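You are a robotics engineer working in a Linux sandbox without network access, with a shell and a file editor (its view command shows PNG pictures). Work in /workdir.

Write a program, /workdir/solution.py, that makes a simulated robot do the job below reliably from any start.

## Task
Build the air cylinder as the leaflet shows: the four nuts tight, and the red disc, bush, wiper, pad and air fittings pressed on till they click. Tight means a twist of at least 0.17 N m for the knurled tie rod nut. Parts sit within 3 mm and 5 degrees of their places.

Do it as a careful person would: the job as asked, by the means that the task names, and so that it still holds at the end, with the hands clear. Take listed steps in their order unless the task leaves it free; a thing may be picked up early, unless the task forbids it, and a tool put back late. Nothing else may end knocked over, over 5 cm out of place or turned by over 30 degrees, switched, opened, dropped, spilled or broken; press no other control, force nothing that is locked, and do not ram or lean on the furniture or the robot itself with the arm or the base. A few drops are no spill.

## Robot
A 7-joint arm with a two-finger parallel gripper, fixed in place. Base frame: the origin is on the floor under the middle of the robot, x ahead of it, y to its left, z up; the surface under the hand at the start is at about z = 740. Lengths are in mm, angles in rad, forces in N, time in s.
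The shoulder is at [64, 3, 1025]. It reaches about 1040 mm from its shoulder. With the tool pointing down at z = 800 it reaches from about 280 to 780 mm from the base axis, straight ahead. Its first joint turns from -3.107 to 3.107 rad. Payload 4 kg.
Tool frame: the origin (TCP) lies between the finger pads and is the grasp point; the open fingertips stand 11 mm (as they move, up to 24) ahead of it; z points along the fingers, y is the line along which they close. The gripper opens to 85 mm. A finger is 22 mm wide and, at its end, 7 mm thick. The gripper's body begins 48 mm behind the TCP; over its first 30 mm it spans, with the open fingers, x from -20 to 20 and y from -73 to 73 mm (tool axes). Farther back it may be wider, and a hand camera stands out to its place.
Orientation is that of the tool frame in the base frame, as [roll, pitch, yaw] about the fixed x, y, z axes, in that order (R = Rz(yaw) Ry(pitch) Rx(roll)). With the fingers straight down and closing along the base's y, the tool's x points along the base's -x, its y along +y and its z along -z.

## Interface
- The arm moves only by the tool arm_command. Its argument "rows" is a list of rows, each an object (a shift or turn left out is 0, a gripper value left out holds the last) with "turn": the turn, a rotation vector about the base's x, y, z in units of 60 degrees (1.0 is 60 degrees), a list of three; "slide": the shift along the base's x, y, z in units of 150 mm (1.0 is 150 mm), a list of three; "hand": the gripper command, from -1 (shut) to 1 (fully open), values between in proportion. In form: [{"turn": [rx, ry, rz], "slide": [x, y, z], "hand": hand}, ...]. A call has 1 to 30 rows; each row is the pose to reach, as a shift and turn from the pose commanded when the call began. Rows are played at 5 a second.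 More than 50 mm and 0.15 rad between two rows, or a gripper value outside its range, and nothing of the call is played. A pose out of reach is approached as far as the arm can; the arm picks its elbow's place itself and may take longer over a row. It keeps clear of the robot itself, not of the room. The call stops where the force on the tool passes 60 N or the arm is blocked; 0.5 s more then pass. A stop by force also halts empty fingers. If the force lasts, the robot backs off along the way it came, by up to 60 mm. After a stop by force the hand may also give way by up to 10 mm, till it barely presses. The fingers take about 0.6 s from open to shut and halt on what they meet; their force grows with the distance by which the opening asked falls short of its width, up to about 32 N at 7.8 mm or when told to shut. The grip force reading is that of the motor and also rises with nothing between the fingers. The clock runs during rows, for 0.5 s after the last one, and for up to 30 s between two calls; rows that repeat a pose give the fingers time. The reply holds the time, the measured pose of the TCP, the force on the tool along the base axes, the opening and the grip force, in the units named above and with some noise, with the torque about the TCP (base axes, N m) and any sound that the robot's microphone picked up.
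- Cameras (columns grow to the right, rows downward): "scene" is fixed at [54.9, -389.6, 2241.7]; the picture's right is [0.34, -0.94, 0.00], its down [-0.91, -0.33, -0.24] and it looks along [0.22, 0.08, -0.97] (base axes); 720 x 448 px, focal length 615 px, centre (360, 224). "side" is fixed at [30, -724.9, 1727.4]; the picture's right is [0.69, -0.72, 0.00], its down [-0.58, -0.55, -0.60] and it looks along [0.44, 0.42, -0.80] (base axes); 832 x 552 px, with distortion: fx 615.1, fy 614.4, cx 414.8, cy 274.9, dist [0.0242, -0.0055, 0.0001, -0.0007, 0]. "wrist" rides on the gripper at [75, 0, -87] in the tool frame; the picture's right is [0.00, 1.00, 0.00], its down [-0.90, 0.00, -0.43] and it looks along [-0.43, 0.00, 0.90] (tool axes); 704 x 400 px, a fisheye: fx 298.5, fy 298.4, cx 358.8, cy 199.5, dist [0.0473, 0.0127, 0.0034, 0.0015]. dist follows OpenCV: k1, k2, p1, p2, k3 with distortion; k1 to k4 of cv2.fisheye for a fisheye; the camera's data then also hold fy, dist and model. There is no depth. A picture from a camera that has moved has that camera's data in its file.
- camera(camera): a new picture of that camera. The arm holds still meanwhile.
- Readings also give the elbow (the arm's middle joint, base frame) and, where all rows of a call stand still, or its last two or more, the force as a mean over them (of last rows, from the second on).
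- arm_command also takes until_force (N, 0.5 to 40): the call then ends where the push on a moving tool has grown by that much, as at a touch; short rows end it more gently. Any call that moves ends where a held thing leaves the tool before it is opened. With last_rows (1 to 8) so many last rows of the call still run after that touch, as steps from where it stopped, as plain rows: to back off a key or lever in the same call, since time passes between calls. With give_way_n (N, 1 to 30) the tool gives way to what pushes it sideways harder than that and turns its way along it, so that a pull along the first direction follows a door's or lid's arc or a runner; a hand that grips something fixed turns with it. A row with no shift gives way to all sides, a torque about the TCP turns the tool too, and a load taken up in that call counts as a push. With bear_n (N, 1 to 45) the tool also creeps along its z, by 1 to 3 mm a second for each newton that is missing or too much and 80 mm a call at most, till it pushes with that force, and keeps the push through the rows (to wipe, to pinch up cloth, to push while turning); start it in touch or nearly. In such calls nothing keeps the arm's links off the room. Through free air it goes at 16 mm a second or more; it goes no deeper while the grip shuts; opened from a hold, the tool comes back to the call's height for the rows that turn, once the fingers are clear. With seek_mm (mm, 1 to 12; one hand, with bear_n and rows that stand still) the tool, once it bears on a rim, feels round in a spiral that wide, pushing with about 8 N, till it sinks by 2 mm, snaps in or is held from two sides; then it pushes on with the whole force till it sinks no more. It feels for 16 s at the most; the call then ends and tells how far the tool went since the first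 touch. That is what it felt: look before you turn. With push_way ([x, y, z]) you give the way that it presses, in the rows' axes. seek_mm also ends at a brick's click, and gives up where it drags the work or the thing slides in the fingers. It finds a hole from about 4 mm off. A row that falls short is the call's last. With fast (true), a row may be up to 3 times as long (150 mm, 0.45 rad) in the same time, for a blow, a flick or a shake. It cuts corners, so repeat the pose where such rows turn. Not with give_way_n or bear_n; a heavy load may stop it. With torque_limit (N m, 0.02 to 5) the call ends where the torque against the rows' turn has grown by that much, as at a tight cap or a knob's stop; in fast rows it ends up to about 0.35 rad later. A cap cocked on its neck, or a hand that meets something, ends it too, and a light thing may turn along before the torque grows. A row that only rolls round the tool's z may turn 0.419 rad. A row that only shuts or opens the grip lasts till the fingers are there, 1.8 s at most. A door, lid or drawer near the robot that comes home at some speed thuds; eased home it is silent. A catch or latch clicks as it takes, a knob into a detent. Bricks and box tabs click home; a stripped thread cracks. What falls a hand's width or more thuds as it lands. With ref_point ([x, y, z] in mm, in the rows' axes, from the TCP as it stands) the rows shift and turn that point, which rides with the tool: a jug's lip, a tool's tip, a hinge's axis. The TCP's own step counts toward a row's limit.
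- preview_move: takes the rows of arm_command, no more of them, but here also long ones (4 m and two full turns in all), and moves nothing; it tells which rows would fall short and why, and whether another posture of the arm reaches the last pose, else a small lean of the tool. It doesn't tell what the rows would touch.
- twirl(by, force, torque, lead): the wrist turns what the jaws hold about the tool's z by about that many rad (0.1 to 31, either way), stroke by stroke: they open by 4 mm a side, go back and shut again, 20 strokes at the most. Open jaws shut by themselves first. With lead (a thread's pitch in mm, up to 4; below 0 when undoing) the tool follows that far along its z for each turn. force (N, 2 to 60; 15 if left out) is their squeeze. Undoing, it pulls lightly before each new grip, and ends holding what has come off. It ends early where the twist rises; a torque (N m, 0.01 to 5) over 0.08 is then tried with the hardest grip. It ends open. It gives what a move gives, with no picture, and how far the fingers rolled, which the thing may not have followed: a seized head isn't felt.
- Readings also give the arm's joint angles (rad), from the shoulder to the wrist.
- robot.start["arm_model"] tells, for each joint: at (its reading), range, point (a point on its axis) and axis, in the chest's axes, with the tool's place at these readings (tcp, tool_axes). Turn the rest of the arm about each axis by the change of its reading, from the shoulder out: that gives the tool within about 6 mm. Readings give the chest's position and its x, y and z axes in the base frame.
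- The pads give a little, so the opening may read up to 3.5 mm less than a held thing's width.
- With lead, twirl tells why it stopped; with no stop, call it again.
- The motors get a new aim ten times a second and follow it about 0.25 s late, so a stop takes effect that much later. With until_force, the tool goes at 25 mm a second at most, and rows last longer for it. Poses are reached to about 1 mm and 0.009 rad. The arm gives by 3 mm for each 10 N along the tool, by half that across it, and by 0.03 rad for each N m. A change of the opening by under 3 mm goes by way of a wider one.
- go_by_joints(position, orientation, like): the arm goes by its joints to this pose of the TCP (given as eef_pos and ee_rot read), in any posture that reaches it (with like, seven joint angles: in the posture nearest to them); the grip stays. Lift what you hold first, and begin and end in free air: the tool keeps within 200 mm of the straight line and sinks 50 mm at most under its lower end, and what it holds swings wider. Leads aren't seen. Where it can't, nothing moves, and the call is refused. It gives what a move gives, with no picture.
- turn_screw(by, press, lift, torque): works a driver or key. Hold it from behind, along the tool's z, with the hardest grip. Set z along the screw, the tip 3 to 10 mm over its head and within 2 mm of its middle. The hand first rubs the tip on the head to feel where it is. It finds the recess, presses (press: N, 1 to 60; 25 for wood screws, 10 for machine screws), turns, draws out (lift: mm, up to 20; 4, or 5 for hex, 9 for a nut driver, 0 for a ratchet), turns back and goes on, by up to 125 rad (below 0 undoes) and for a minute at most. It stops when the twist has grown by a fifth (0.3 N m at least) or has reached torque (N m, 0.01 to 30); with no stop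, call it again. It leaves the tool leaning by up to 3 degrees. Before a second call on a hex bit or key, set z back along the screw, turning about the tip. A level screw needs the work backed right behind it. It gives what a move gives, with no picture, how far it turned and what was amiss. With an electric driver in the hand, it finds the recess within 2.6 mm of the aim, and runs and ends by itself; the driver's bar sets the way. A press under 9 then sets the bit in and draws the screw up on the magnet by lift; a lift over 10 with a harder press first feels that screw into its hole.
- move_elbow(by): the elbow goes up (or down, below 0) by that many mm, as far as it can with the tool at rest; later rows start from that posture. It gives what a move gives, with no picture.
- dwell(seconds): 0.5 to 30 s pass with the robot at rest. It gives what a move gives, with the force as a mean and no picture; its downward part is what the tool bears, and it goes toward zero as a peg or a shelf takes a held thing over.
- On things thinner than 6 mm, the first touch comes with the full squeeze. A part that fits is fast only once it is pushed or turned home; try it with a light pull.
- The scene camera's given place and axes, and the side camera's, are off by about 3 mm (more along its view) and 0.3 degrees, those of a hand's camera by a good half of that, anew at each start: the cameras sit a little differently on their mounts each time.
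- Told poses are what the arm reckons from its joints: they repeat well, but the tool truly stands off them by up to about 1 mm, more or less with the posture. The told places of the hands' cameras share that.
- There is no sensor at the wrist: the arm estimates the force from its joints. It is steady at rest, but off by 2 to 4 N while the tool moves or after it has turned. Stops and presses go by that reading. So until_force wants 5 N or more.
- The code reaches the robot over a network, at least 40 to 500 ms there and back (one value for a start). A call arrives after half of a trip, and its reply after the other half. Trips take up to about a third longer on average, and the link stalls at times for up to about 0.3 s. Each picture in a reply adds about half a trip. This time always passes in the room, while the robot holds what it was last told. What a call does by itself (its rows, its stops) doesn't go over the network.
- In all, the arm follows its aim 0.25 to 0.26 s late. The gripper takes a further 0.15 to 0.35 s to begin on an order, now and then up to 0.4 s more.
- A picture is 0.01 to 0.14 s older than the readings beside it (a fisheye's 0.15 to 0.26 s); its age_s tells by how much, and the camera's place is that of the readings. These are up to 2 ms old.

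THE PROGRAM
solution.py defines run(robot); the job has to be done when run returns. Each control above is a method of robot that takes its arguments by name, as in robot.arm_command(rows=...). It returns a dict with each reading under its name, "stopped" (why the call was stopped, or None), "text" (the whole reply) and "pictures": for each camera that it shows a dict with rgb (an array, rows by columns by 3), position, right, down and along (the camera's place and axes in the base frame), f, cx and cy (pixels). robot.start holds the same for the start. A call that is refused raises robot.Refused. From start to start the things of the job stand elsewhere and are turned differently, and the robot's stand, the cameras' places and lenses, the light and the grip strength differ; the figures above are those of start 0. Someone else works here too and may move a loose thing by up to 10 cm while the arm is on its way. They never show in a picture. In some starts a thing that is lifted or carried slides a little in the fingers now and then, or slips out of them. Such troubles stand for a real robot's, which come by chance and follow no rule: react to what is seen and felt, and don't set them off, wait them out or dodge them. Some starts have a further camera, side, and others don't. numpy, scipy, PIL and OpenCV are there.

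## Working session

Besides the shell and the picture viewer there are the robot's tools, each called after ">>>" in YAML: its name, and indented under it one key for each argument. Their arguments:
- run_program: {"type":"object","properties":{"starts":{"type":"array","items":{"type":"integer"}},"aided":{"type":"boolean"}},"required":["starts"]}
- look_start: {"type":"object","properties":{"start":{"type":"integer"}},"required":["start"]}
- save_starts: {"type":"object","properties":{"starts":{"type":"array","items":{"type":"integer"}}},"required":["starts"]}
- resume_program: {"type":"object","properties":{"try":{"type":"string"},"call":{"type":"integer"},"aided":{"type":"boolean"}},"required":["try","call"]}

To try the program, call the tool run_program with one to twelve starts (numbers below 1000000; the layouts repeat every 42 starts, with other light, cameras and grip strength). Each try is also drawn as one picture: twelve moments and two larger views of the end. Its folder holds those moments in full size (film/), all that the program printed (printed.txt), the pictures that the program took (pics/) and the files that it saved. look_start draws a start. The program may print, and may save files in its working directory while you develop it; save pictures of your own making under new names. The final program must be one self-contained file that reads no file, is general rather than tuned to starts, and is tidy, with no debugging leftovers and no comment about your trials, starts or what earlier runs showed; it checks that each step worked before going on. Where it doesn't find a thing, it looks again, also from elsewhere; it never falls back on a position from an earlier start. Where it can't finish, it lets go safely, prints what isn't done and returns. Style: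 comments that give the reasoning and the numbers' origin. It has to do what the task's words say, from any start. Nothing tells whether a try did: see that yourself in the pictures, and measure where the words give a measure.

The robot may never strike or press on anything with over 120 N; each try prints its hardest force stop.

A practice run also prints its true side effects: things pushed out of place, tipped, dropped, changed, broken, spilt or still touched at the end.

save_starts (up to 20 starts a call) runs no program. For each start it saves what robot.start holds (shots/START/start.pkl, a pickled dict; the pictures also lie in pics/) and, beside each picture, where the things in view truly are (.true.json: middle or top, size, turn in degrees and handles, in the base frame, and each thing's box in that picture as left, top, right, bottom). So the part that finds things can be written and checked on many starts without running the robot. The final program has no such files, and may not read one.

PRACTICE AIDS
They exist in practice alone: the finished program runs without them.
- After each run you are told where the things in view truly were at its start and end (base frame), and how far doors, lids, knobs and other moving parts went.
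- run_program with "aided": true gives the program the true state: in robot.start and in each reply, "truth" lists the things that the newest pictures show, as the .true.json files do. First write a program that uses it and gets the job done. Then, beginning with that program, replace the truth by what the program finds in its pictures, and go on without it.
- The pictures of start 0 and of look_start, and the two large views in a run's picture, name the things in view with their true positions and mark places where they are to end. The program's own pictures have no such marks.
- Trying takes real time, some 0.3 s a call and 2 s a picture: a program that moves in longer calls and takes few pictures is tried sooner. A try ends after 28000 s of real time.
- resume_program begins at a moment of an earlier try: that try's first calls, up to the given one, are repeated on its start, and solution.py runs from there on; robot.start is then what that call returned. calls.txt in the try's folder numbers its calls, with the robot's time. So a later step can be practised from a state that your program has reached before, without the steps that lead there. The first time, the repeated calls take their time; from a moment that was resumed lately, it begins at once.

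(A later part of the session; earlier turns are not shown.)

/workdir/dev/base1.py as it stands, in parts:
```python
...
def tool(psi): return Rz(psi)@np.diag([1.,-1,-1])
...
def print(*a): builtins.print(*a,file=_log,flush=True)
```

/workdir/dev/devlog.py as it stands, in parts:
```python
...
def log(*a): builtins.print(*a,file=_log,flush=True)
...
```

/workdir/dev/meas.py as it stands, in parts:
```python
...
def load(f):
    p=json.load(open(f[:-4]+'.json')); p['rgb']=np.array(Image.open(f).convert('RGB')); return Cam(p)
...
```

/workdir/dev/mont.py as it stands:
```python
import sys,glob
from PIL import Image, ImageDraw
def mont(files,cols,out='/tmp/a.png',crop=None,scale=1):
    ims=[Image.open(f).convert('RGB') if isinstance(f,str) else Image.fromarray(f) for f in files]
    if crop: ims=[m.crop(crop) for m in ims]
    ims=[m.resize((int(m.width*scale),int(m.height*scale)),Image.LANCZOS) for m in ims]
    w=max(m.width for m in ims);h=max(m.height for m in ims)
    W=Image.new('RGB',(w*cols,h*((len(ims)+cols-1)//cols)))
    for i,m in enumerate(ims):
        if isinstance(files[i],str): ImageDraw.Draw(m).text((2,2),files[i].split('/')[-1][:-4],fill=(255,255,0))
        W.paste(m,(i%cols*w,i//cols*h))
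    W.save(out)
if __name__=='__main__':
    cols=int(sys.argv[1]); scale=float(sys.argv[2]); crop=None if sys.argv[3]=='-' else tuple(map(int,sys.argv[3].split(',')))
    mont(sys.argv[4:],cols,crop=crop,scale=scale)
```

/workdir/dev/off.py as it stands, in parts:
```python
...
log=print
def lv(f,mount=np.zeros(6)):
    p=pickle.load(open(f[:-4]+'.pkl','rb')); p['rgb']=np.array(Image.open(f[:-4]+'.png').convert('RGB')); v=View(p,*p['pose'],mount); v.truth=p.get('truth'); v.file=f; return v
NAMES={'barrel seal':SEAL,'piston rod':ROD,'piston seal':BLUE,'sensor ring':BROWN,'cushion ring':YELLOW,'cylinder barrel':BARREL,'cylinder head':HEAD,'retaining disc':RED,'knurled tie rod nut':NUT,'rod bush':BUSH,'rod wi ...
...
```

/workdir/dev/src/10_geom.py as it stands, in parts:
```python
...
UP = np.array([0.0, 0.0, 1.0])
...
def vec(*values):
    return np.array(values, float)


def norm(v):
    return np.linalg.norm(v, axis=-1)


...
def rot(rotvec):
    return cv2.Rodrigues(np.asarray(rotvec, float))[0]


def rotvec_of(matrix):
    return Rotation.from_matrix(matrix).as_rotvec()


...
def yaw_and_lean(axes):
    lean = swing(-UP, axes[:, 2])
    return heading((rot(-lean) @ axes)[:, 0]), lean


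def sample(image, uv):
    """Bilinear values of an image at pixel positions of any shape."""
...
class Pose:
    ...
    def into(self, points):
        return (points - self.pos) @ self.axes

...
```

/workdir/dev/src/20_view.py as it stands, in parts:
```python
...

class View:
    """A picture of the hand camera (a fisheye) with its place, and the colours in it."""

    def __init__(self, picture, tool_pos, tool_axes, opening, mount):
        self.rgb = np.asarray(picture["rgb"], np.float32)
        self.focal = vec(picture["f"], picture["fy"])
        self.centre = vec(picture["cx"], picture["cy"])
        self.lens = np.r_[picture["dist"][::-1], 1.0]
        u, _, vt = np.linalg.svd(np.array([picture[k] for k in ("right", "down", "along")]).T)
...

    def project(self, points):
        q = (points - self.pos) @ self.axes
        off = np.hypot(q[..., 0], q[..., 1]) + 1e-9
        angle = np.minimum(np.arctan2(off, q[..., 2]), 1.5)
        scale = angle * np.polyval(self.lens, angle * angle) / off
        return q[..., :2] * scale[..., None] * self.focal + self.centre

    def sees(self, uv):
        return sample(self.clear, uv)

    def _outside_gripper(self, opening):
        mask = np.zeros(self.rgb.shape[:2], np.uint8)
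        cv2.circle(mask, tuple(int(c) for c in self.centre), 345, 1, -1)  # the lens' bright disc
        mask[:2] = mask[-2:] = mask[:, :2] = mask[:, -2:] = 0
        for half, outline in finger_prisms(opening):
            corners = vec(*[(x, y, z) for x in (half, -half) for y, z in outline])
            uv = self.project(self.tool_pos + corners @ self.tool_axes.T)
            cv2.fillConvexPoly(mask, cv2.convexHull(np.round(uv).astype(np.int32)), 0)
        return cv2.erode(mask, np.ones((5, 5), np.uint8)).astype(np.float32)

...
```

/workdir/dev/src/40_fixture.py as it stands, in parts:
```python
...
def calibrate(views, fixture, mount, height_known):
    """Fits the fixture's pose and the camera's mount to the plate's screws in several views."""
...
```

```bash
cd /workdir/dev; python - <<'E'
import re,glob
L=open(sorted(glob.glob('/workdir/runs/*/log.txt'))[-1]).read().split('\n')
out=[];prev=''
for l in L:
    if 'PICK rod bush' in l: break
    if 'TQ' in l:
        m=re.search(r'(\[[^]]*\]) yaw (\S+).* o (\S+) (\S+) q3 (\S+) t (\S+)(.*)',prev); out.append('\ny%s o%s/%s t%s %s %s'%(m[2],m[3],m[4],m[6],l[6:].split(']')[0].split(',')[2],m[7].strip()))
    elif l.startswith('TRUTH'): out.append(l[5:])
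    prev=l
print(''.join(out))
E
./lg | sed -n '/PICK rod bush/,$p' | grep -v "^  #[0-9]* [0-9]*  .*[0-9]  $" | grep -v ^held
```

```text
 125.0 -60.0
y-2.943 o23.2/19.0 t712.5  0.11 
y-2.943 o30.7/0.1 t714.3  0.2 
y-2.941 o23.2/19.7 t727.4  0.16 
y-2.941 o30.7/0.0 t729.3  0.14 
y-2.943 o23.2/19.3 t742.5  0.11 
y-2.941 o30.7/0.0 t744.1  0.13 
y-2.941 o23.2/19.3 t757.3  0.19 
y-2.941 o30.7/0.1 t759.1  0.09 
y-2.940 o23.2/19.4 t772.2  0.05 
y-2.940 o30.7/0.0 t773.9  0.08 
y-2.943 o23.2/19.7 t787.3  0.0 
y-2.941 o30.7/0.0 t789.1  0.05 
y1.656 o23.2/19.7 t799.1  -0.28 
y1.656 o30.7/0.2 t801.6  -0.15  118.0 79.0 125.0 58.0
y-3.063 o23.2/19.9 t838.0  0.12 
y-3.063 o30.7/0.1 t839.8  0.09 
y-3.068 o23.2/19.4 t853.3  0.23 
y-3.070 o30.7/0.1 t854.9  0.22 
y-3.070 o23.2/19.5 t868.1  0.14 
y-3.068 o30.7/0.1 t869.7  0.08 
y-3.068 o23.2/19.7 t883.0  0.07 
y-3.066 o30.7/0.3 t884.8  0.06 
y-3.072 o23.2/19.4 t898.3  0.12 
y-3.070 o30.7/0.1 t900.0  0.16 
y-3.072 o23.2/19.5 t913.5  0.09 
y-3.070 o30.7/0.2 t915.4  0.15 
y1.653 o23.2/20.1 t924.9  -0.12 
y1.653 o30.7/0.0 t926.7  -0.2  118.0 -161.0 125.0 -148.0
y-2.943 o23.2/19.7 t963.2  0.16 
y-2.943 o30.7/0.0 t964.9  0.23 
y-2.948 o23.2/19.7 t977.7  0.21 
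y-2.946 o30.7/0.0 t979.7  0.24 
y-2.943 o23.2/19.0 t992.5  0.08 
y-2.941 o30.7/0.1 t994.3  0.12 
y-2.946 o23.2/19.8 t1007.2  0.25 
y-2.944 o30.7/0.2 t1008.8  0.23 
y-2.948 o23.2/19.5 t1021.7  0.2 
y-2.946 o30.7/0.1 t1023.5  0.22 
y-2.946 o23.2/19.5 t1036.4  0.14 
y-2.944 o30.7/0.1 t1038.4  0.23 
y1.658 o23.2/19.1 t1047.8  -0.06 
y1.656 o30.7/0.0 t1049.7  -0.05  118.0 -10.0
y2.356 o31.7/0.1 t1057.5  0.04 
y2.356 o24.0/22.2 t1059.3  0.01 
y2.107 o24.0/22.0 t1060.9  -0.1  118.0 65.0
y1.859 o24.0/21.8 t1063.3  -0.05  118.0 51.0
y1.606 o23.7/21.8 t1065.7  -0.08  118.0 39.0
y1.358 o23.2/21.4 t1068.1  -0.09  118.0 32.0
y1.103 o23.2/22.0 t1070.4  -0.18  118.0 18.0
y0.853 o23.2/21.2 t1072.9  -0.16  118.0 4.0
y0.604 o23.2/21.8 t1075.2  -0.12  118.0 -10.0
y0.356 o23.2/21.8 t1077.6  -0.27  118.0 -24.0
y0.106 o23.2/21.5 t1080.0  -0.2  118.0 -39.0
y-0.143 o23.2/21.7 t1082.3  -0.23  118.0 -53.0
y-0.391 o23.2/22.1 t1084.7  -0.26  118.0 -67.0
y-0.637 o23.2/21.6 t1087.1  -0.15  118.0 -80.0
y-0.899 o23.7/21.6 t1089.4  -0.14  118.0 -88.0
y-1.148 o23.7/21.8 t1091.9  -0.21  118.0 -88.0
y-1.150 o32.0/0.0 t1095.1  -0.19  118.0 -88.0
y2.353 o32.0/0.0 t1110.0  0.08 
y2.362 o23.2/22.2 t1111.9  0.07 
y2.112 o23.2/22.3 t1113.5  -0.04  118.0 46.0
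y1.855 o23.2/22.0 t1115.8  -0.01  118.0 31.0
y1.607 o23.2/21.8 t1118.1  -0.13  118.0 17.0
y1.358 o23.2/21.7 t1120.6  0.03  118.0 3.0
y1.112 o23.2/21.2 t1122.9  -0.15  118.0 -11.0
y0.855 o23.2/21.7 t1125.3  -0.14  118.0 -25.0
y0.609 o23.2/21.9 t1127.7  -0.05  118.0 -38.0
y0.361 o23.7/21.7 t1130.1  -0.12  118.0 -46.0
y0.108 o23.7/21.9 t1132.4  -0.16  118.0 -47.0
y-0.136 o23.7/22.0 t1134.7  0.03  118.0 -49.0
y-0.396 o24.0/21.6 t1137.1  -0.2  118.0 -49.0
y-0.642 o23.2/22.0 t1139.6  -0.05  118.0 -49.0
y-0.896 o24.0/21.8 t1141.8  -0.13  118.0 -50.0
y-1.138 o23.2/21.7 t1144.3  -0.12  118.0 -50.0
y-1.140 o31.7/0.1 t1147.2  -0.21  118.0 -50.0
y2.356 o31.7/0.0 t1162.2  -0.07 
y2.357 o24.0/22.2 t1164.0  0.02 
y1.854 o24.0/22.2 t1166.1  -0.08  118.0 171.0
y1.358 o24.0/21.7 t1168.8  -0.1  118.0 143.0
y0.855 o23.2/21.4 t1171.6  -0.26  118.0 122.0
y0.361 o23.2/22.2 t1174.4  -0.26  118.0 95.0
y-0.143 o23.2/22.1 t1177.4  -0.16  118.0 66.0
y-0.639 o23.2/21.9 t1180.3  -0.09  118.0 41.0
y-1.143 o23.2/21.8 t1183.0  -0.13  118.0 38.0
y-1.143 o31.7/0.1 t1186.0  -0.26  118.0 38.0
y2.356 o31.7/0.1 t1199.6  -0.02 
y2.356 o24.0/21.4 t1201.4  -0.03 
y1.862 o24.0/22.0 t1203.4  0.02  118.0 -38.0
y1.358 o24.0/22.1 t1206.2  -0.19  118.0 -66.0
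y0.855 o23.7/21.6 t1209.0  -0.26  118.0 -95.0
y0.354 o23.7/21.7 t1211.8  -0.31  118.0 -123.0
y-0.145 o23.2/21.3 t1214.5  -0.25  118.0 -145.0
y-0.637 o24.0/21.8 t1217.3  -0.08  118.0 -161.0
y-1.143 o23.7/22.1 t1220.0  -0.09  118.0 -162.0
y-1.145 o32.0/0.0 t1223.1  -0.2  118.0 -162.0
PICK rod bush
  #263 13 {'until_force': 6} [509.6, -48.6, 908.4] yaw -1.573 lean 0.002 -0.002 F [-3.0, 2.0, 0.6] o 27.2 18.9 t 1253.2 stopped in row 12: FORCE 
lowered True [ -0.25   0.69 127.02]
TRUTH rod bush [  0.   0. 140.] foot 128.0 tilt 1 yaw 47.0
  #265 4 {'until_force': 10} [509.8, -49.0, 907.9] yaw -1.571 lean 0.003 -0.004 F [0.1, 0.2, -2.5] o 26.9 18.4 t 1255.6 stopped in row 3: FORCE 
lowered True [  0.04   0.33 126.52]
TRUTH rod bush [  0.   0. 141.] foot 129.0 tilt 1 yaw 45.0
  #267 4 {'until_force': 15} [509.5, -48.7, 893.6] yaw -1.569 lean 0.002 0.001 F [-3.5, 2.0, 6.7] o 26.9 18.3 t 1258.2  
lowered False [ -0.43   0.58 112.22]
TRUTH rod bush [ -1.   1. 128.] foot 116.0 tilt 1 yaw 45.0
  #269 1 {'until_force': 20} [509.5, -48.7, 893.6] yaw -1.569 lean 0.002 0.001 F [-3.8, 3.0, 8.7] o 26.9 19.0 t 1260.2  
lowered False [ -0.43   0.58 112.22]
TRUTH rod bush [ -1.   1. 128.] foot 116.0 tilt 1 yaw 45.0
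TRUTH rod bush [ -1.   0. 127.] foot 115.0 tilt 0 yaw 45.0
PICK rod wiper ring
  #285 9 {'until_force': 6} [510.8, -49.3, 913.8] yaw -1.573 lean 0.001 -0.002 F [-0.5, 0.6, -2.2] o 27.5 18.3 t 1289.8 stopped in row 8: FORCE 
lowered True [  0.6    0.23 147.93]
TRUTH rod wiper ring [  1.   0. 153.] foot 148.0 tilt 3 yaw 158.0
  #287 4 {'until_force': 10} [511.0, -49.1, 913.1] yaw -1.573 lean 0.001 -0.002 F [1.1, -0.3, 0.7] o 28.0 18.8 t 1292.1 stopped in row 3: FORCE 
lowered True [  0.8    0.43 147.23]
TRUTH rod wiper ring [  1.   0. 153.] foot 147.0 tilt 6 yaw 160.0
  #289 4 {'until_force': 15} [509.4, -48.7, 900.9] yaw -1.574 lean 0.004 -0.001 F [-3.2, 1.8, 10.5] o 27.2 18.3 t 1294.6  ['heard: snap, snap']
lowered False [ -0.83   0.91 135.03]
TRUTH rod wiper ring [ -1.   1. 142.] foot 138.0 tilt 0 yaw 163.0
TRUTH rod wiper ring [ -1.   1. 142.] foot 138.0 tilt 0 yaw 163.0
PICK pressure pad
  #313 6 {'until_force': 6} [509.6, -49.7, 925.4] yaw -1.568 lean -0.002 0.000 F [0.7, 0.7, 0.8] o 39.7 17.2 t 1335.6 stopped in row 6: FORCE ['heard: snap']
lowered True [ -0.55   0.59 150.21]
TRUTH pressure pad [  0.   0. 163.] foot 151.0 tilt 0 yaw 88.0
TRUTH pressure pad [  0.   0. 163.] foot 151.0 tilt 0 yaw 88.0
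PICK air fitting
  #329 7 {'until_force': 6} [510.8, -108.3, 899.6] yaw -1.569 lean -0.002 -0.004 F [-0.8, -0.5, 1.0] o 14.1 21.4 t 1364.8 stopped in row 6: FORCE 
lowered True [  0.96 -57.93 117.85]
TRUTH air fitting [  1. -59. 132.] foot 117.0 tilt 2 yaw -104.0
  #331 3 {'until_force': 10} [510.5, -108.2, 899.3] yaw -1.569 lean -0.002 -0.007 F [-0.7, 0.3, -0.9] o 14.1 21.2 t 1367.1 stopped in row 3: FORCE 
lowered True [  0.79 -57.83 117.55]
TRUTH air fitting [  0. -59. 132.] foot 118.0 tilt 1 yaw -104.0
  #333 3 {'until_force': 15} [510.2, -108.2, 897.0] yaw -1.569 lean 0.002 0.002 F [0.4, 2.2, 1.2] o 14.1 21.8 t 1369.6 stopped in row 3: FORCE 
lowered True [  0.15 -57.66 115.25]
TRUTH air fitting [  0. -58. 132.] foot 117.0 tilt 1 yaw -104.0
  #335 3 {'until_force': 20} [510.2, -108.2, 897.0] yaw -1.569 lean 0.002 0.001 F [-0.3, -0.9, 1.1] o 14.1 21.3 t 1372.2 stopped in row 3: FORCE 
lowered True [  0.19 -57.66 115.25]
TRUTH air fitting [  0. -58. 132.] foot 117.0 tilt 1 yaw -104.0
TRUTH air fitting [ -1. -57. 125.] foot 110.0 tilt 0 yaw -101.0
```

```bash
cd /workdir/dev
cat > /tmp/t.py <<'E'
exec(open('off.py').read())
for f in sorted(glob.glob('../runs/017_start22/p0*.png'))[3:22]:
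    v=lv(f); t=Pose(v.tool_pos,v.tool_axes); print(f[-9:],t.into(v.pos), rotvec_of(t.axes.T@v.axes)*1000, round(yaw_and_lean(t.axes)[0],2))
print(pickle.load(open(f[:-4]+'.pkl','rb')).items().__repr__()[:700])
E
python /tmp/t.py
```

```text
p0009.png [ 74.9    1.32 -88.3 ] [-349.38 -349.78 1541.77] 0.0
p0011.png [ 74.43   1.51 -87.15] [-348.25 -349.68 1542.01] -0.0
p0014.png [ 75.3    1.34 -87.7 ] [-350.65 -349.47 1542.33] -0.0
p0017.png [ 76.46   0.04 -87.57] [-350.73 -348.06 1542.97] -1.57
p0022.png [ 76.16   0.23 -87.57] [-349.34 -347.92 1543.18] -1.57
p0024.png [ 76.37   0.54 -87.55] [-349.91 -347.88 1543.2 ] -1.57
p0026.png [ 76.26   0.15 -87.67] [-348.89 -347.86 1542.04] -1.57
p0028.png [ 76.23   0.11 -87.85] [-348.66 -347.13 1542.25] -1.58
p0030.png [ 76.47   0.29 -87.6 ] [-350.8  -347.05 1543.69] -1.57
p0033.png [ 76.4    0.47 -87.4 ] [-351.63 -347.47 1542.5 ] -1.57
p0035.png [ 74.88   1.49 -87.52] [-348.69 -349.05 1543.07] 0.0
p0037.png [ 74.9    1.52 -88.  ] [-348.89 -350.71 1542.53] 0.0
p0040.png [ 74.8    1.36 -87.7 ] [-350.26 -348.98 1541.87] 0.0
p0043.png [ 76.3    0.35 -87.5 ] [-350.13 -347.21 1543.37] -1.57
p0046.png [ 76.4    0.04 -87.9 ] [-349.9  -347.16 1543.32] -1.57
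p0049.png [ 76.77   0.15 -87.25] [-352.2  -347.73 1543.41] -1.57
p0051.png [ 75.09   1.44 -87.72] [-349.34 -350.1  1542.71] -0.0
p0053.png [ 75.08   1.36 -87.45] [-349.04 -350.48 1542.86] -0.01
p0056.png [ 74.97   1.34 -87.55] [-349.04 -349.96 1543.24] 0.0
dict_items([('position', array([410. , 187.8, 861.7])), ('right', array([ 0., -1.,  0.])), ('down', array([-0.9 , -0.  ,  0.43])), ('along', array([-0.43, -0.  , -0.9 ])), ('f', 298.5), ('cx', 358.8), ('cy', 199.5), ('fy', 298.4), ('dist', array([0.05, 0.01, 0.  , 0.  ])), ('model', 'fisheye'), ('age_s', 0.159), ('pose', (array([335.2, 188.7, 774. ]), array([[ 1.,  0.,  0.],
       [ 0., -1., -0.],
       [ 0.,  0., -1.]]), 39.7)), ('truth', [{'name': 'barrel seal', 'centre': [510.0, -50.0, 774.0], 'size': [58.0, 58.0, 4.0], 'yaw': 57.0, 'tilt': 0, 'foot_top_z': [772.0, 776.0]}, {'name': 'piston rod', 'centre': [510.0, -50.0, 836.0], 'size': [49.0, 49.0, 137.0], 'yaw': 91.0, 'tilt': 0, 'foot
```

```bash
cd /workdir/dev; cat > /tmp/t.py <<'E'
exec(open('off.py').read())
for d in ['008_start22','009_start22','012_start22','015_start22','020_start22','019_start0','019_start2','019_start3','019_start4','019_start5']:
    A=[];B=[];C=[]
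    for f in sorted(glob.glob('../runs/%s/p0*.pkl'%d)):
        p=pickle.load(open(f,'rb')); pos,R,o=p['pose']
        A.append(np.c_[R,np.eye(3)]); B.append(p['position']-pos)
        Rc=np.array([p[k] for k in ('right','down','along')]).T; N=np.array([[0,1,0],[-np.cos(.445),0,-np.sin(.445)],[-np.sin(.445),0,np.cos(.445)]]).T
        C.append(rotvec_of(Rc@(R@N).T)*1000)
    if not A: continue
    A=np.concatenate(A);B=np.concatenate(B);C=np.concatenate(C)
    B0=B-A@[75,0,-87,0,0,0]
    x=np.linalg.lstsq(A,B0,rcond=1e-2)[0]; r=(B0-A@x).reshape(-1,3); y=np.linalg.lstsq(A,C,rcond=1e-2)[0]; s=(C-A@y).reshape(-1,3)
    print(d,len(r),x,r.std(0),'|',y,s.std(0))
for f in sorted(glob.glob('../runs/012_start22/p0*.pkl'))[:14]+sorted(glob.glob('../runs/019_start0/p0*.pkl')):
    p=pickle.load(open(f,'rb')); pos,R,o=p['pose']; print(f[-9:],pos,round(yaw_and_lean(R)[0],2),p['position']-pos-R@[75,0,-87])
E
python /tmp/t.py
```

```text
008_start22 11 [ 0.01  0.11 -0.37 -0.35 -1.36  0.38] [0.14 0.12 0.22] | [ 0.14  0.34  0.2   0.19  1.07 -0.29] [0.84 0.4  0.76]
009_start22 3 [-0.13  0.19 -0.68 -0.04 -1.1   0.3 ] [0.05 0.03 0.07] | [ 0.58  0.61  0.22 -1.4   0.87 -0.29] [0.17 0.12 0.47]
012_start22 33 [ 0.26 -0.14  3.14 -0.05 -1.52  3.8 ] [0.19 0.2  0.33] | [0.54 0.52 2.01 0.34 0.78 2.08] [0.76 0.9  0.76]
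015_start22 15 [ 0.02  0.01 -0.29 -0.17 -1.26  0.29] [0.28 0.2  0.21] | [ 0.23  0.41  0.    0.38  1.12 -0.  ] [0.64 0.65 0.43]
020_start22 96 [ 0.06  0.01 -0.3  -0.26 -1.29  0.3 ] [0.19 0.2  0.2 ] | [ 0.04  0.15  0.11  0.37  1.13 -0.11] [0.65 0.73 1.14]
019_start0 13 [ 0.15  0.12 -0.23  1.12 -0.38  0.27] [0.15 0.13 0.1 ] | [-0.27 -0.24 -0.16  1.01 -0.18  0.03] [0.57 0.58 0.74]
019_start2 13 [ 0.43  0.02 -0.17  0.12 -1.56  0.34] [0.21 0.25 0.13] | [ 0.1  -0.49 -1.07  0.31  0.87  1.01] [0.65 0.49 1.02]
019_start3 13 [-0.13 -0.02 -0.38  1.55  0.47  0.28] [0.18 0.21 0.3 ] | [-0.07  0.62  0.27 -0.09 -0.61 -0.28] [0.48 0.78 0.67]
019_start4 13 [ 0.07 -0.03 -0.33 -1.21 -0.68  0.33] [0.13 0.18 0.14] | [ 0.05 -0.05 -0.4  -2.3   0.13  0.38] [0.49 0.37 0.72]
019_start5 13 [-0.16  0.02 -0.34 -0.57  1.23  0.24] [0.28 0.17 0.21] | [-0.42  0.73  0.21  0.84  1.52 -0.38] [0.67 0.59 1.02]
p0002.pkl [593.  103.9 899.8] -1.02 [ 0.04 -1.72  0.95]
p0004.pkl [594.4  97.9 776.9] -1.03 [ 0.2  -1.35  0.97]
p0007.pkl [594.9 100.9 763.8] -1.02 [ 0.   -1.16  0.58]
p0011.pkl [509.3 -51.3 899.4] 1.57 [-0.25 -1.23  0.55]
p0015.pkl [510.4 -48.7 792.2] 1.57 [-0.42 -0.92  0.35]
p0018.pkl [508.6 -50.8 930.9] 1.57 [ 0.05 -1.6   0.4 ]
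p0020.pkl [370.2 -54.2 899.5] 1.58 [-0.   -1.05  0.8 ]
p0022.pkl [370.4 -56.1 910. ] 1.57 [-0.45 -0.8   0.3 ]
p0025.pkl [369.9 -56.4 861.3] 1.57 [-0.45 -1.2   0.7 ]
p0028.pkl [510.3 -51.1 998.3] 1.57 [-0.18 -1.    0.6 ]
p0035.pkl [509.9 -51.2 888.7] 1.57 [-0.28 -1.3   1.1 ]
p0038.pkl [509.4 -50.6 940.3] 1.57 [-0.08 -1.4   0.3 ]
p0040.pkl [665.1 144.  899.6] 1.57 [-0.28 -1.4   0.6 ]
p0042.pkl [664.5 143.9 778.9] 1.57 [-0.27 -1.4   1.2 ]
p0003.pkl [ 35.1 520.4 989.1] -3.04 [ 1.35 -0.31  0.74]
p0005.pkl [180.5 507.  989.6] 2.96 [ 0.89 -0.34  0.43]
p0007.pkl [315.1 454.5 989.2] 2.7 [ 1.14 -0.24  0.47]
p0009.pkl [430.7 365.9 989.1] 2.41 [ 1.21 -0.28  0.43]
p0011.pkl [516.9 249.9 989. ] 2.13 [1.01 0.   0.59]
p0013.pkl [568.3 114.7 988.4] 1.85 [ 1.09 -0.13  0.65]
p0015.pkl [579.8 -29.7 989.5] 1.58 [ 1.21 -0.5   0.47]
p0017.pkl [ 551.5 -172.1  989.6] 1.29 [ 1.55 -0.47  0.59]
p0019.pkl [ 485.1 -300.7  989.1] 1.01 [ 1.25 -0.64  0.48]
p0021.pkl [ 385.9 -406.4  989.3] 0.73 [ 1.14 -0.41  0.58]
p0023.pkl [ 260.1 -480.3  989. ] 0.45 [ 1.18 -0.48  0.69]
p0025.pkl [ 120.7 -516.5  989.1] 0.17 [ 1.21 -0.45  0.46]
p0027.pkl [ -24.3 -513.9  988.8] -0.1 [ 1.1  -0.42  0.55]
```

```bash
cd /workdir/dev; cat > /tmp/t.py <<'E'
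exec(open('off.py').read())
N=np.array([[0,1,0],[-np.cos(.445),0,-np.sin(.445)],[-np.sin(.445),0,np.cos(.445)]]).T
fs=sorted(glob.glob('../runs/008_start22/p0*.png'))[:10]
for d in ('012','013','014','020'): fs+=[f for f in sorted(glob.glob('../runs/%s_start22/p0*.png'%d))][::3]
V=[lv(f) for f in fs]; V=[v for v in V if norm((v.tool_pos-[510,-50,0])[:2])<200]
print(len(V))
told=[v.told for v in V]; own=[(v.tool_pos+v.tool_axes@[75,0,-87],v.tool_axes@N) for v in V]
dp=np.mean([t[0]-o[0] for t,o in zip(told,own)],0); dr=np.mean([rotvec_of(t[1]@o[1].T) for t,o in zip(told,own)],0); print(dp,dr*1000)
for name,P in (('told',told),('own',own),('told-mean',[(t[0]-dp,rot(-dr)@t[1]) for t in told]),('told-meanpos',[(t[0]-dp,t[1]) for t in told])):
    for v,p in zip(V,P): v.told=p
    print(name); calibrate(V,Pose([510,-50,740.3]),np.zeros(6),True); calibrate(V[:5],Pose([510,-50,740.3]),np.zeros(6),True);  calibrate(V[:5],Pose([510,-50,740.]),np.zeros(6),False)
E
python /tmp/t.py
```

```text
53
[-0.21 -1.31  0.62] [ 0.46  1.16 -0.19]
told
calib [509.61 -50.89 740.3 ] [ 0.25  1.23 -0.74] [ 0.23  0.37 -0.7 ] [-2.09  2.86  2.4 ] 128 129 0.19988403166166233
calib [509.56 -50.9  740.3 ] [0.01 0.93 0.43] [ 0.71  0.33 -0.8 ] [-2.53  1.57  0.5 ] 20 20 0.17239100578267622
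calib [509.56 -50.9  740.11] [0.02 0.93 0.43] [ 0.71  0.25 -0.63] [-2.49  1.58  0.5 ] 20 20 0.17243511340047818
own
calib [510.14 -49.69 740.29] [-0.67  0.34  1.37] [ 0.34  0.28 -1.3 ] [-3.    2.72  0.37] 124 129 0.2726476822570903
calib [510.23 -49.67 740.3 ] [-0.25  0.8   1.36] [ 1.13  0.45 -1.49] [-3.12  0.06 -0.17] 20 20 0.20395209006267548
calib [510.23 -49.67 739.69] [-0.25  0.8   1.35] [ 1.13  0.2  -0.94] [-3.07  0.07 -0.17] 20 20 0.20448844124612828
told-mean
calib [510.12 -49.69 740.28] [-0.04  0.85 -0.76] [ 0.52  0.58 -1.15] [-2.12  1.81  2.23] 129 129 0.20690522397676525
calib [510.08 -49.71 740.3 ] [-0.16  0.44  0.64] [ 0.69  0.57 -1.34] [-2.58  1.59  0.52] 20 20 0.16706978845397383
calib [510.08 -49.71 739.95] [-0.16  0.44  0.63] [ 0.69  0.43 -1.03] [-2.56  1.59  0.52] 20 20 0.16742436020660525
told-meanpos
calib [509.82 -49.57 740.28] [ 0.27  1.6  -0.77] [ 0.41  0.64 -1.14] [-1.92  2.27  2.19] 128 129 0.22075717243629084
calib [509.77 -49.59 740.3 ] [0.01 0.93 0.43] [ 0.72  0.58 -1.36] [-2.57  1.56  0.49] 20 20 0.1715807194816003
calib [509.77 -49.59 739.93] [0.01 0.93 0.43] [ 0.72  0.43 -1.03] [-2.55  1.56  0.49] 20 20 0.17220721119749574
```

```bash
cd /workdir/dev; python - <<'E'
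s=open('src/20_view.py').read()
a=s.index('class View:'); b=s.index('    def project')
s=s[:a]+'''# Where the description puts the hand camera in the tool's frame (axes: right, down, along).
CAMERA = Pose([75, 0, -87], rot([0, -0.445, 0]) @ rot(UP * np.pi / 2))


class View:
    """A picture of the hand camera (a fisheye) with its place, and the colours in it."""

    def __init__(self, picture, tool, opening, mount):
        self.rgb = np.asarray(picture["rgb"], np.float32)
        self.focal = vec(picture["f"], picture["fy"])
        self.centre = vec(picture["cx"], picture["cy"])
        self.lens = np.r_[picture["dist"][::-1], 1.0]
        u, _, vt = np.linalg.svd(np.array([picture[k] for k in ("right", "down", "along")]).T)
        self.told, self.tool = Pose(picture["position"], u @ vt), tool
        carried = tool * CAMERA
        self.offset = np.r_[self.told.pos - carried.pos, rotvec_of(self.told.axes @ carried.axes.T)]
        self.remount(mount)
        self.clear = self._outside_gripper(opening)
        self._colours = {}

    def remount(self, mount):
        """Corrects the told place: by a shift and a turn in the camera's own axes (six numbers),
        and by its mean offset from the place where the tool's reading puts it (six more)."""
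        axes = rot(-mount[9:]) @ self.told.axes
        self.pos = self.told.pos - mount[6:9] + axes @ mount[:3]
        self.axes = axes @ rot(mount[3:6])

'''+s[b:]
s=s.replace("self.project(self.tool_pos + corners @ self.tool_axes.T)","self.project(self.tool.out(corners))")
open('src/20_view.py','w').write(s)
s=open('off.py').read()
s=s.replace("mount=np.zeros(6)","mount=np.zeros(12)").replace("View(p,*p['pose'],mount)","View(p,Pose(*p['pose'][:2]),p['pose'][2],mount)")
s+='''
SURVEYS=[0,2,3,4,5,7,10,11,13,14,23,31]
def survey(d):
    if isinstance(d,int): d='019_start%d'%d
    V=[lv(f) for f in sorted(glob.glob('/workdir/runs/%s/p0*.png'%d))[:13]]
    m=np.r_[np.zeros(6),np.mean([v.offset for v in V],0)]
    T={}
    for v in V:
        v.remount(m)
        for t in v.truth or []: T[(t['name'],tuple(t['centre']))]=t
    return V,list(T.values())
'''
open('off.py','w').write(s)
E
cat > /tmp/t.py <<'E'
exec(open('off.py').read())
ims=[]
for n in (0,4,11,13,23,3):
    V,T=survey(n)
    print(n,[(t['name'],t['centre'],t['yaw'],t['size'],t['tilt']) for t in T if t['name'] not in NAMES or t['name']=='air fitting'])
    xs,ys=np.arange(1050,-300,-2.),np.arange(1000,-1000,-2.)
    G=np.stack([*np.meshgrid(xs,ys,indexing='ij'),np.full((len(xs),len(ys)),748.)],-1)
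    acc=0;W=1e-9
    for v in V:
        uv=v.project(G); w=v.sees(uv)*(350/norm(G-v.pos))**30; acc=acc+sample(v.rgb,uv)*w[...,None]*1e12; W=W+w*1e12
    ims.append((acc/W[...,None]).astype(np.uint8))
mont(ims,2,scale=0.9)
E
python /tmp/t.py
```

```text
0 [('air fitting', [505.0, -355.0, 755.0], -68.0, [15.0, 17.0, 29.0], 0)]
4 [('air fitting', [556.0, 334.0, 755.0], 168.0, [15.0, 17.0, 29.0], 0)]
11 [('air fitting', [275.0, -454.0, 765.0], 137.0, [15.0, 17.0, 29.0], 0)]
13 [('air fitting', [629.0, 339.0, 755.0], 110.0, [15.0, 17.0, 29.0], 0)]
23 [('air fitting', [628.0, -65.0, 747.0], 171.0, [15.0, 17.0, 29.0], 90)]
3 [('air fitting', [347.0, -328.0, 755.0], 91.0, [15.0, 17.0, 29.0], 0)]
```

View /tmp/a.png

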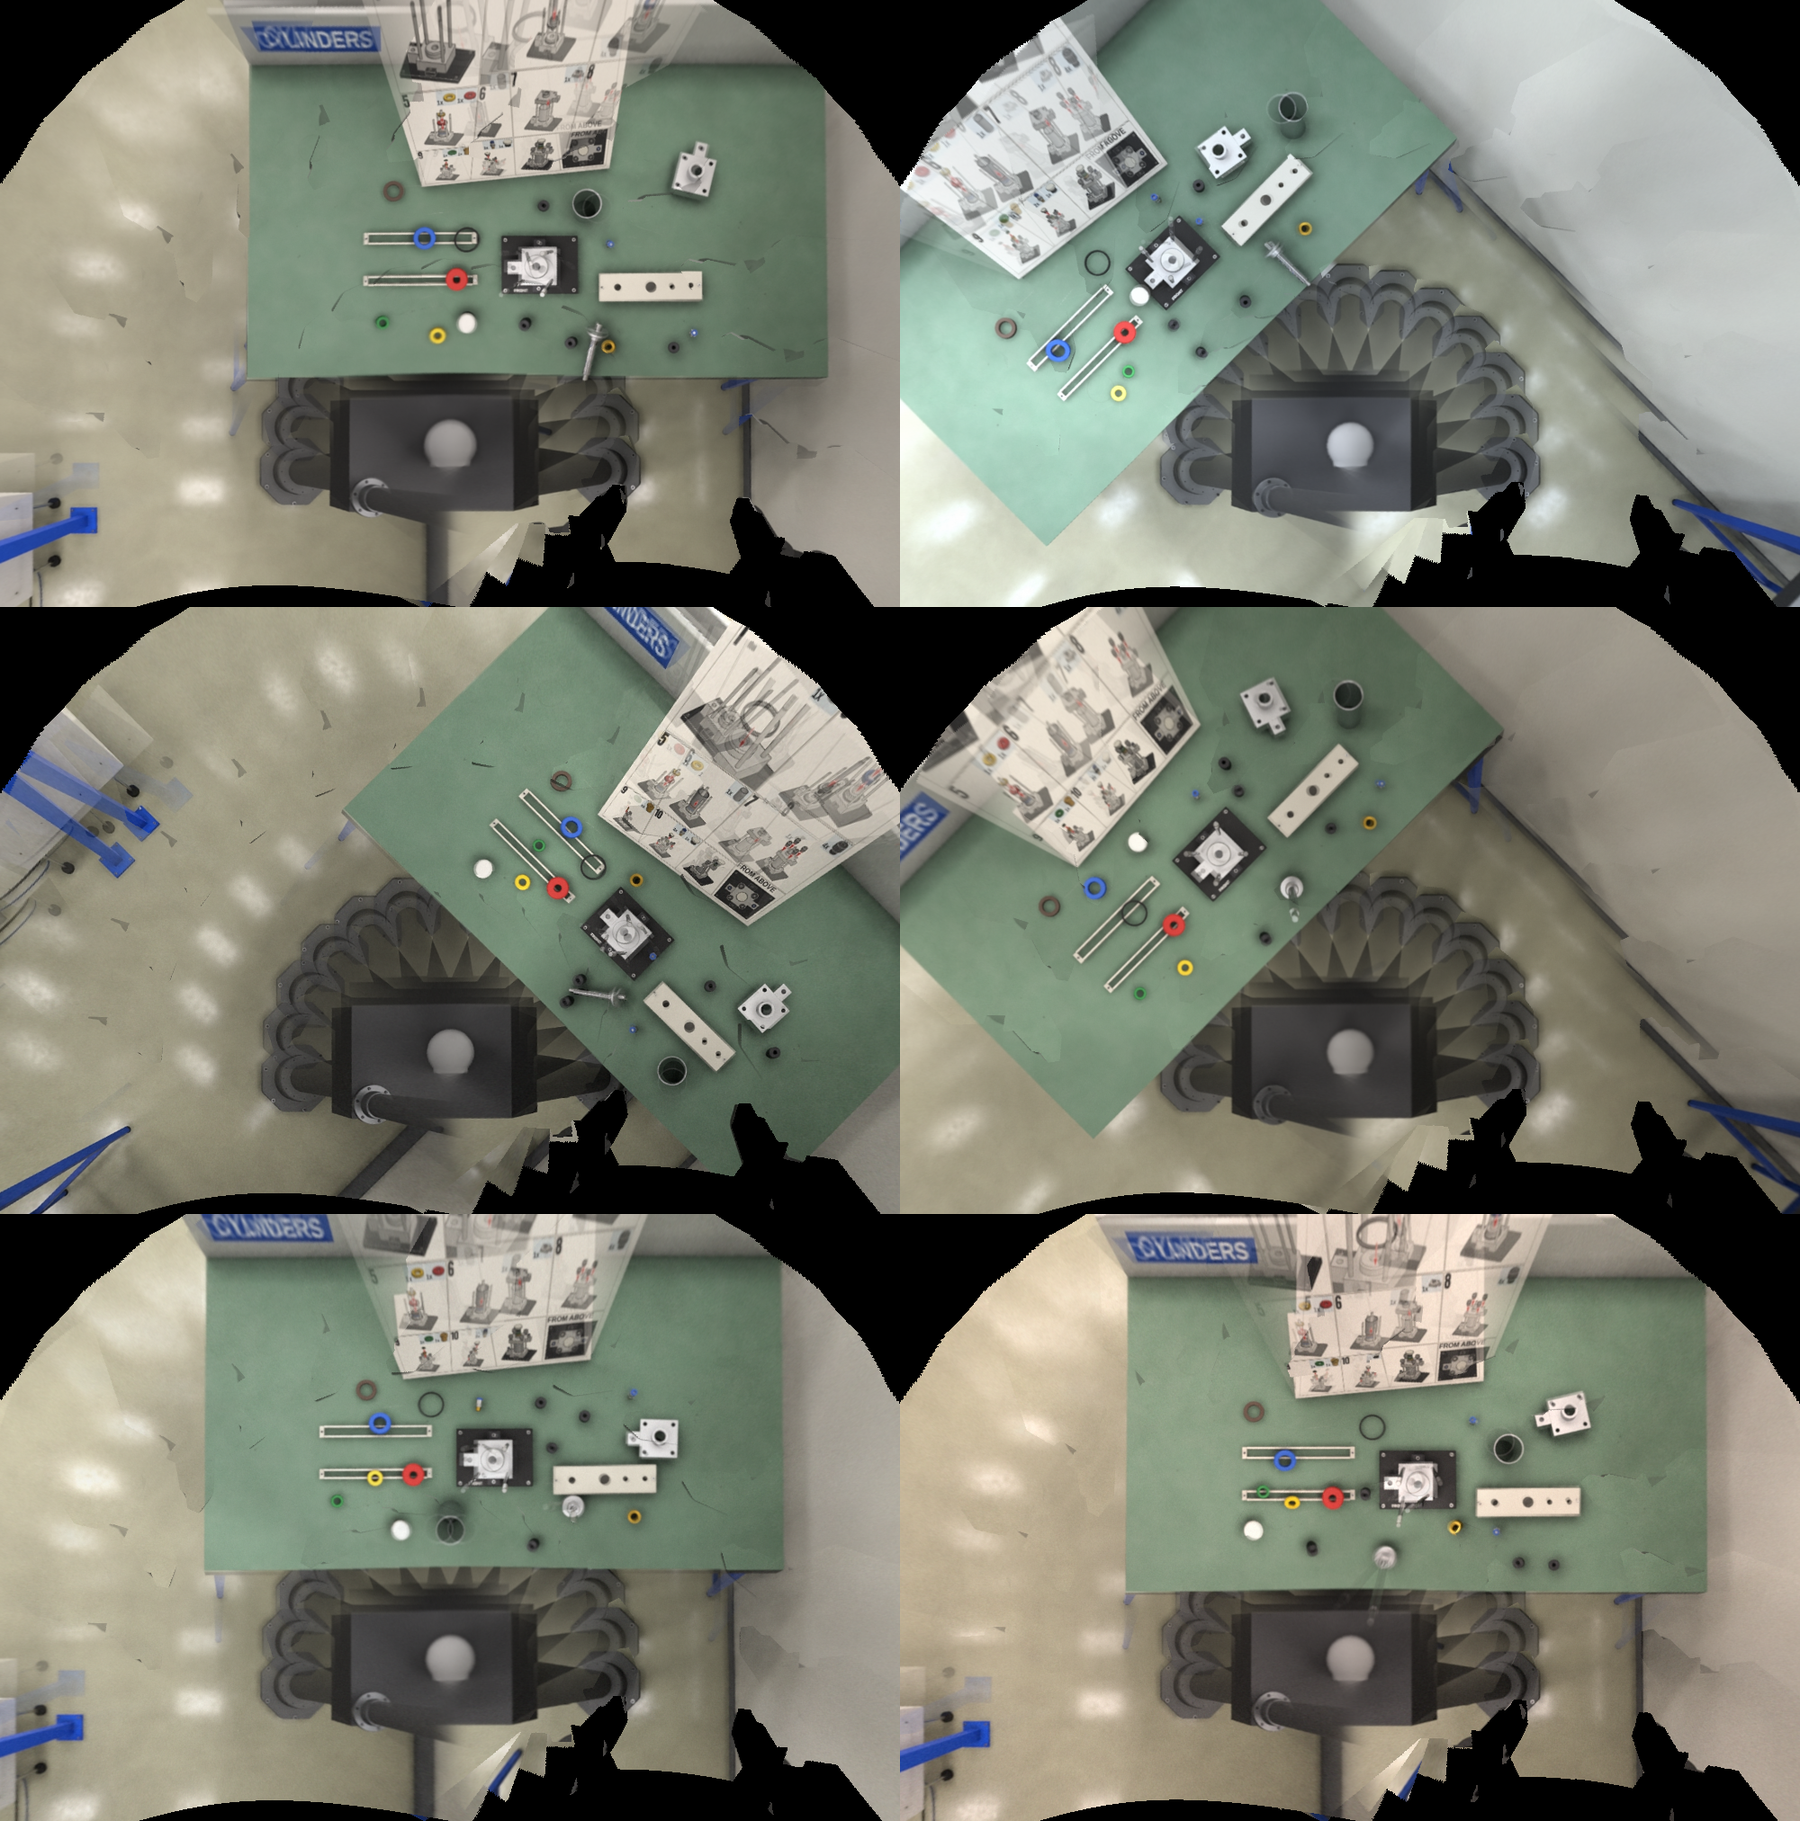

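```bash
cd /workdir/dev; cat > /tmp/t.py <<'E'
exec(open('off.py').read())
V,T=survey(11); ims=[]
for v in (V[1],V[4],lv('../runs/020_start22/p0330.png'),lv('../runs/012_start22/p0048.png')):
    im=(255*(v.rgb/255)**0.6).astype(np.uint8); e=cv2.morphologyEx(v.clear.astype(np.uint8),cv2.MORPH_GRADIENT,np.ones((2,2),np.uint8)); im[e>0]=(255,0,255); ims.append(im)
mont(ims,2,scale=1.2)
E
python /tmp/t.py
```

```text
(no output)
```

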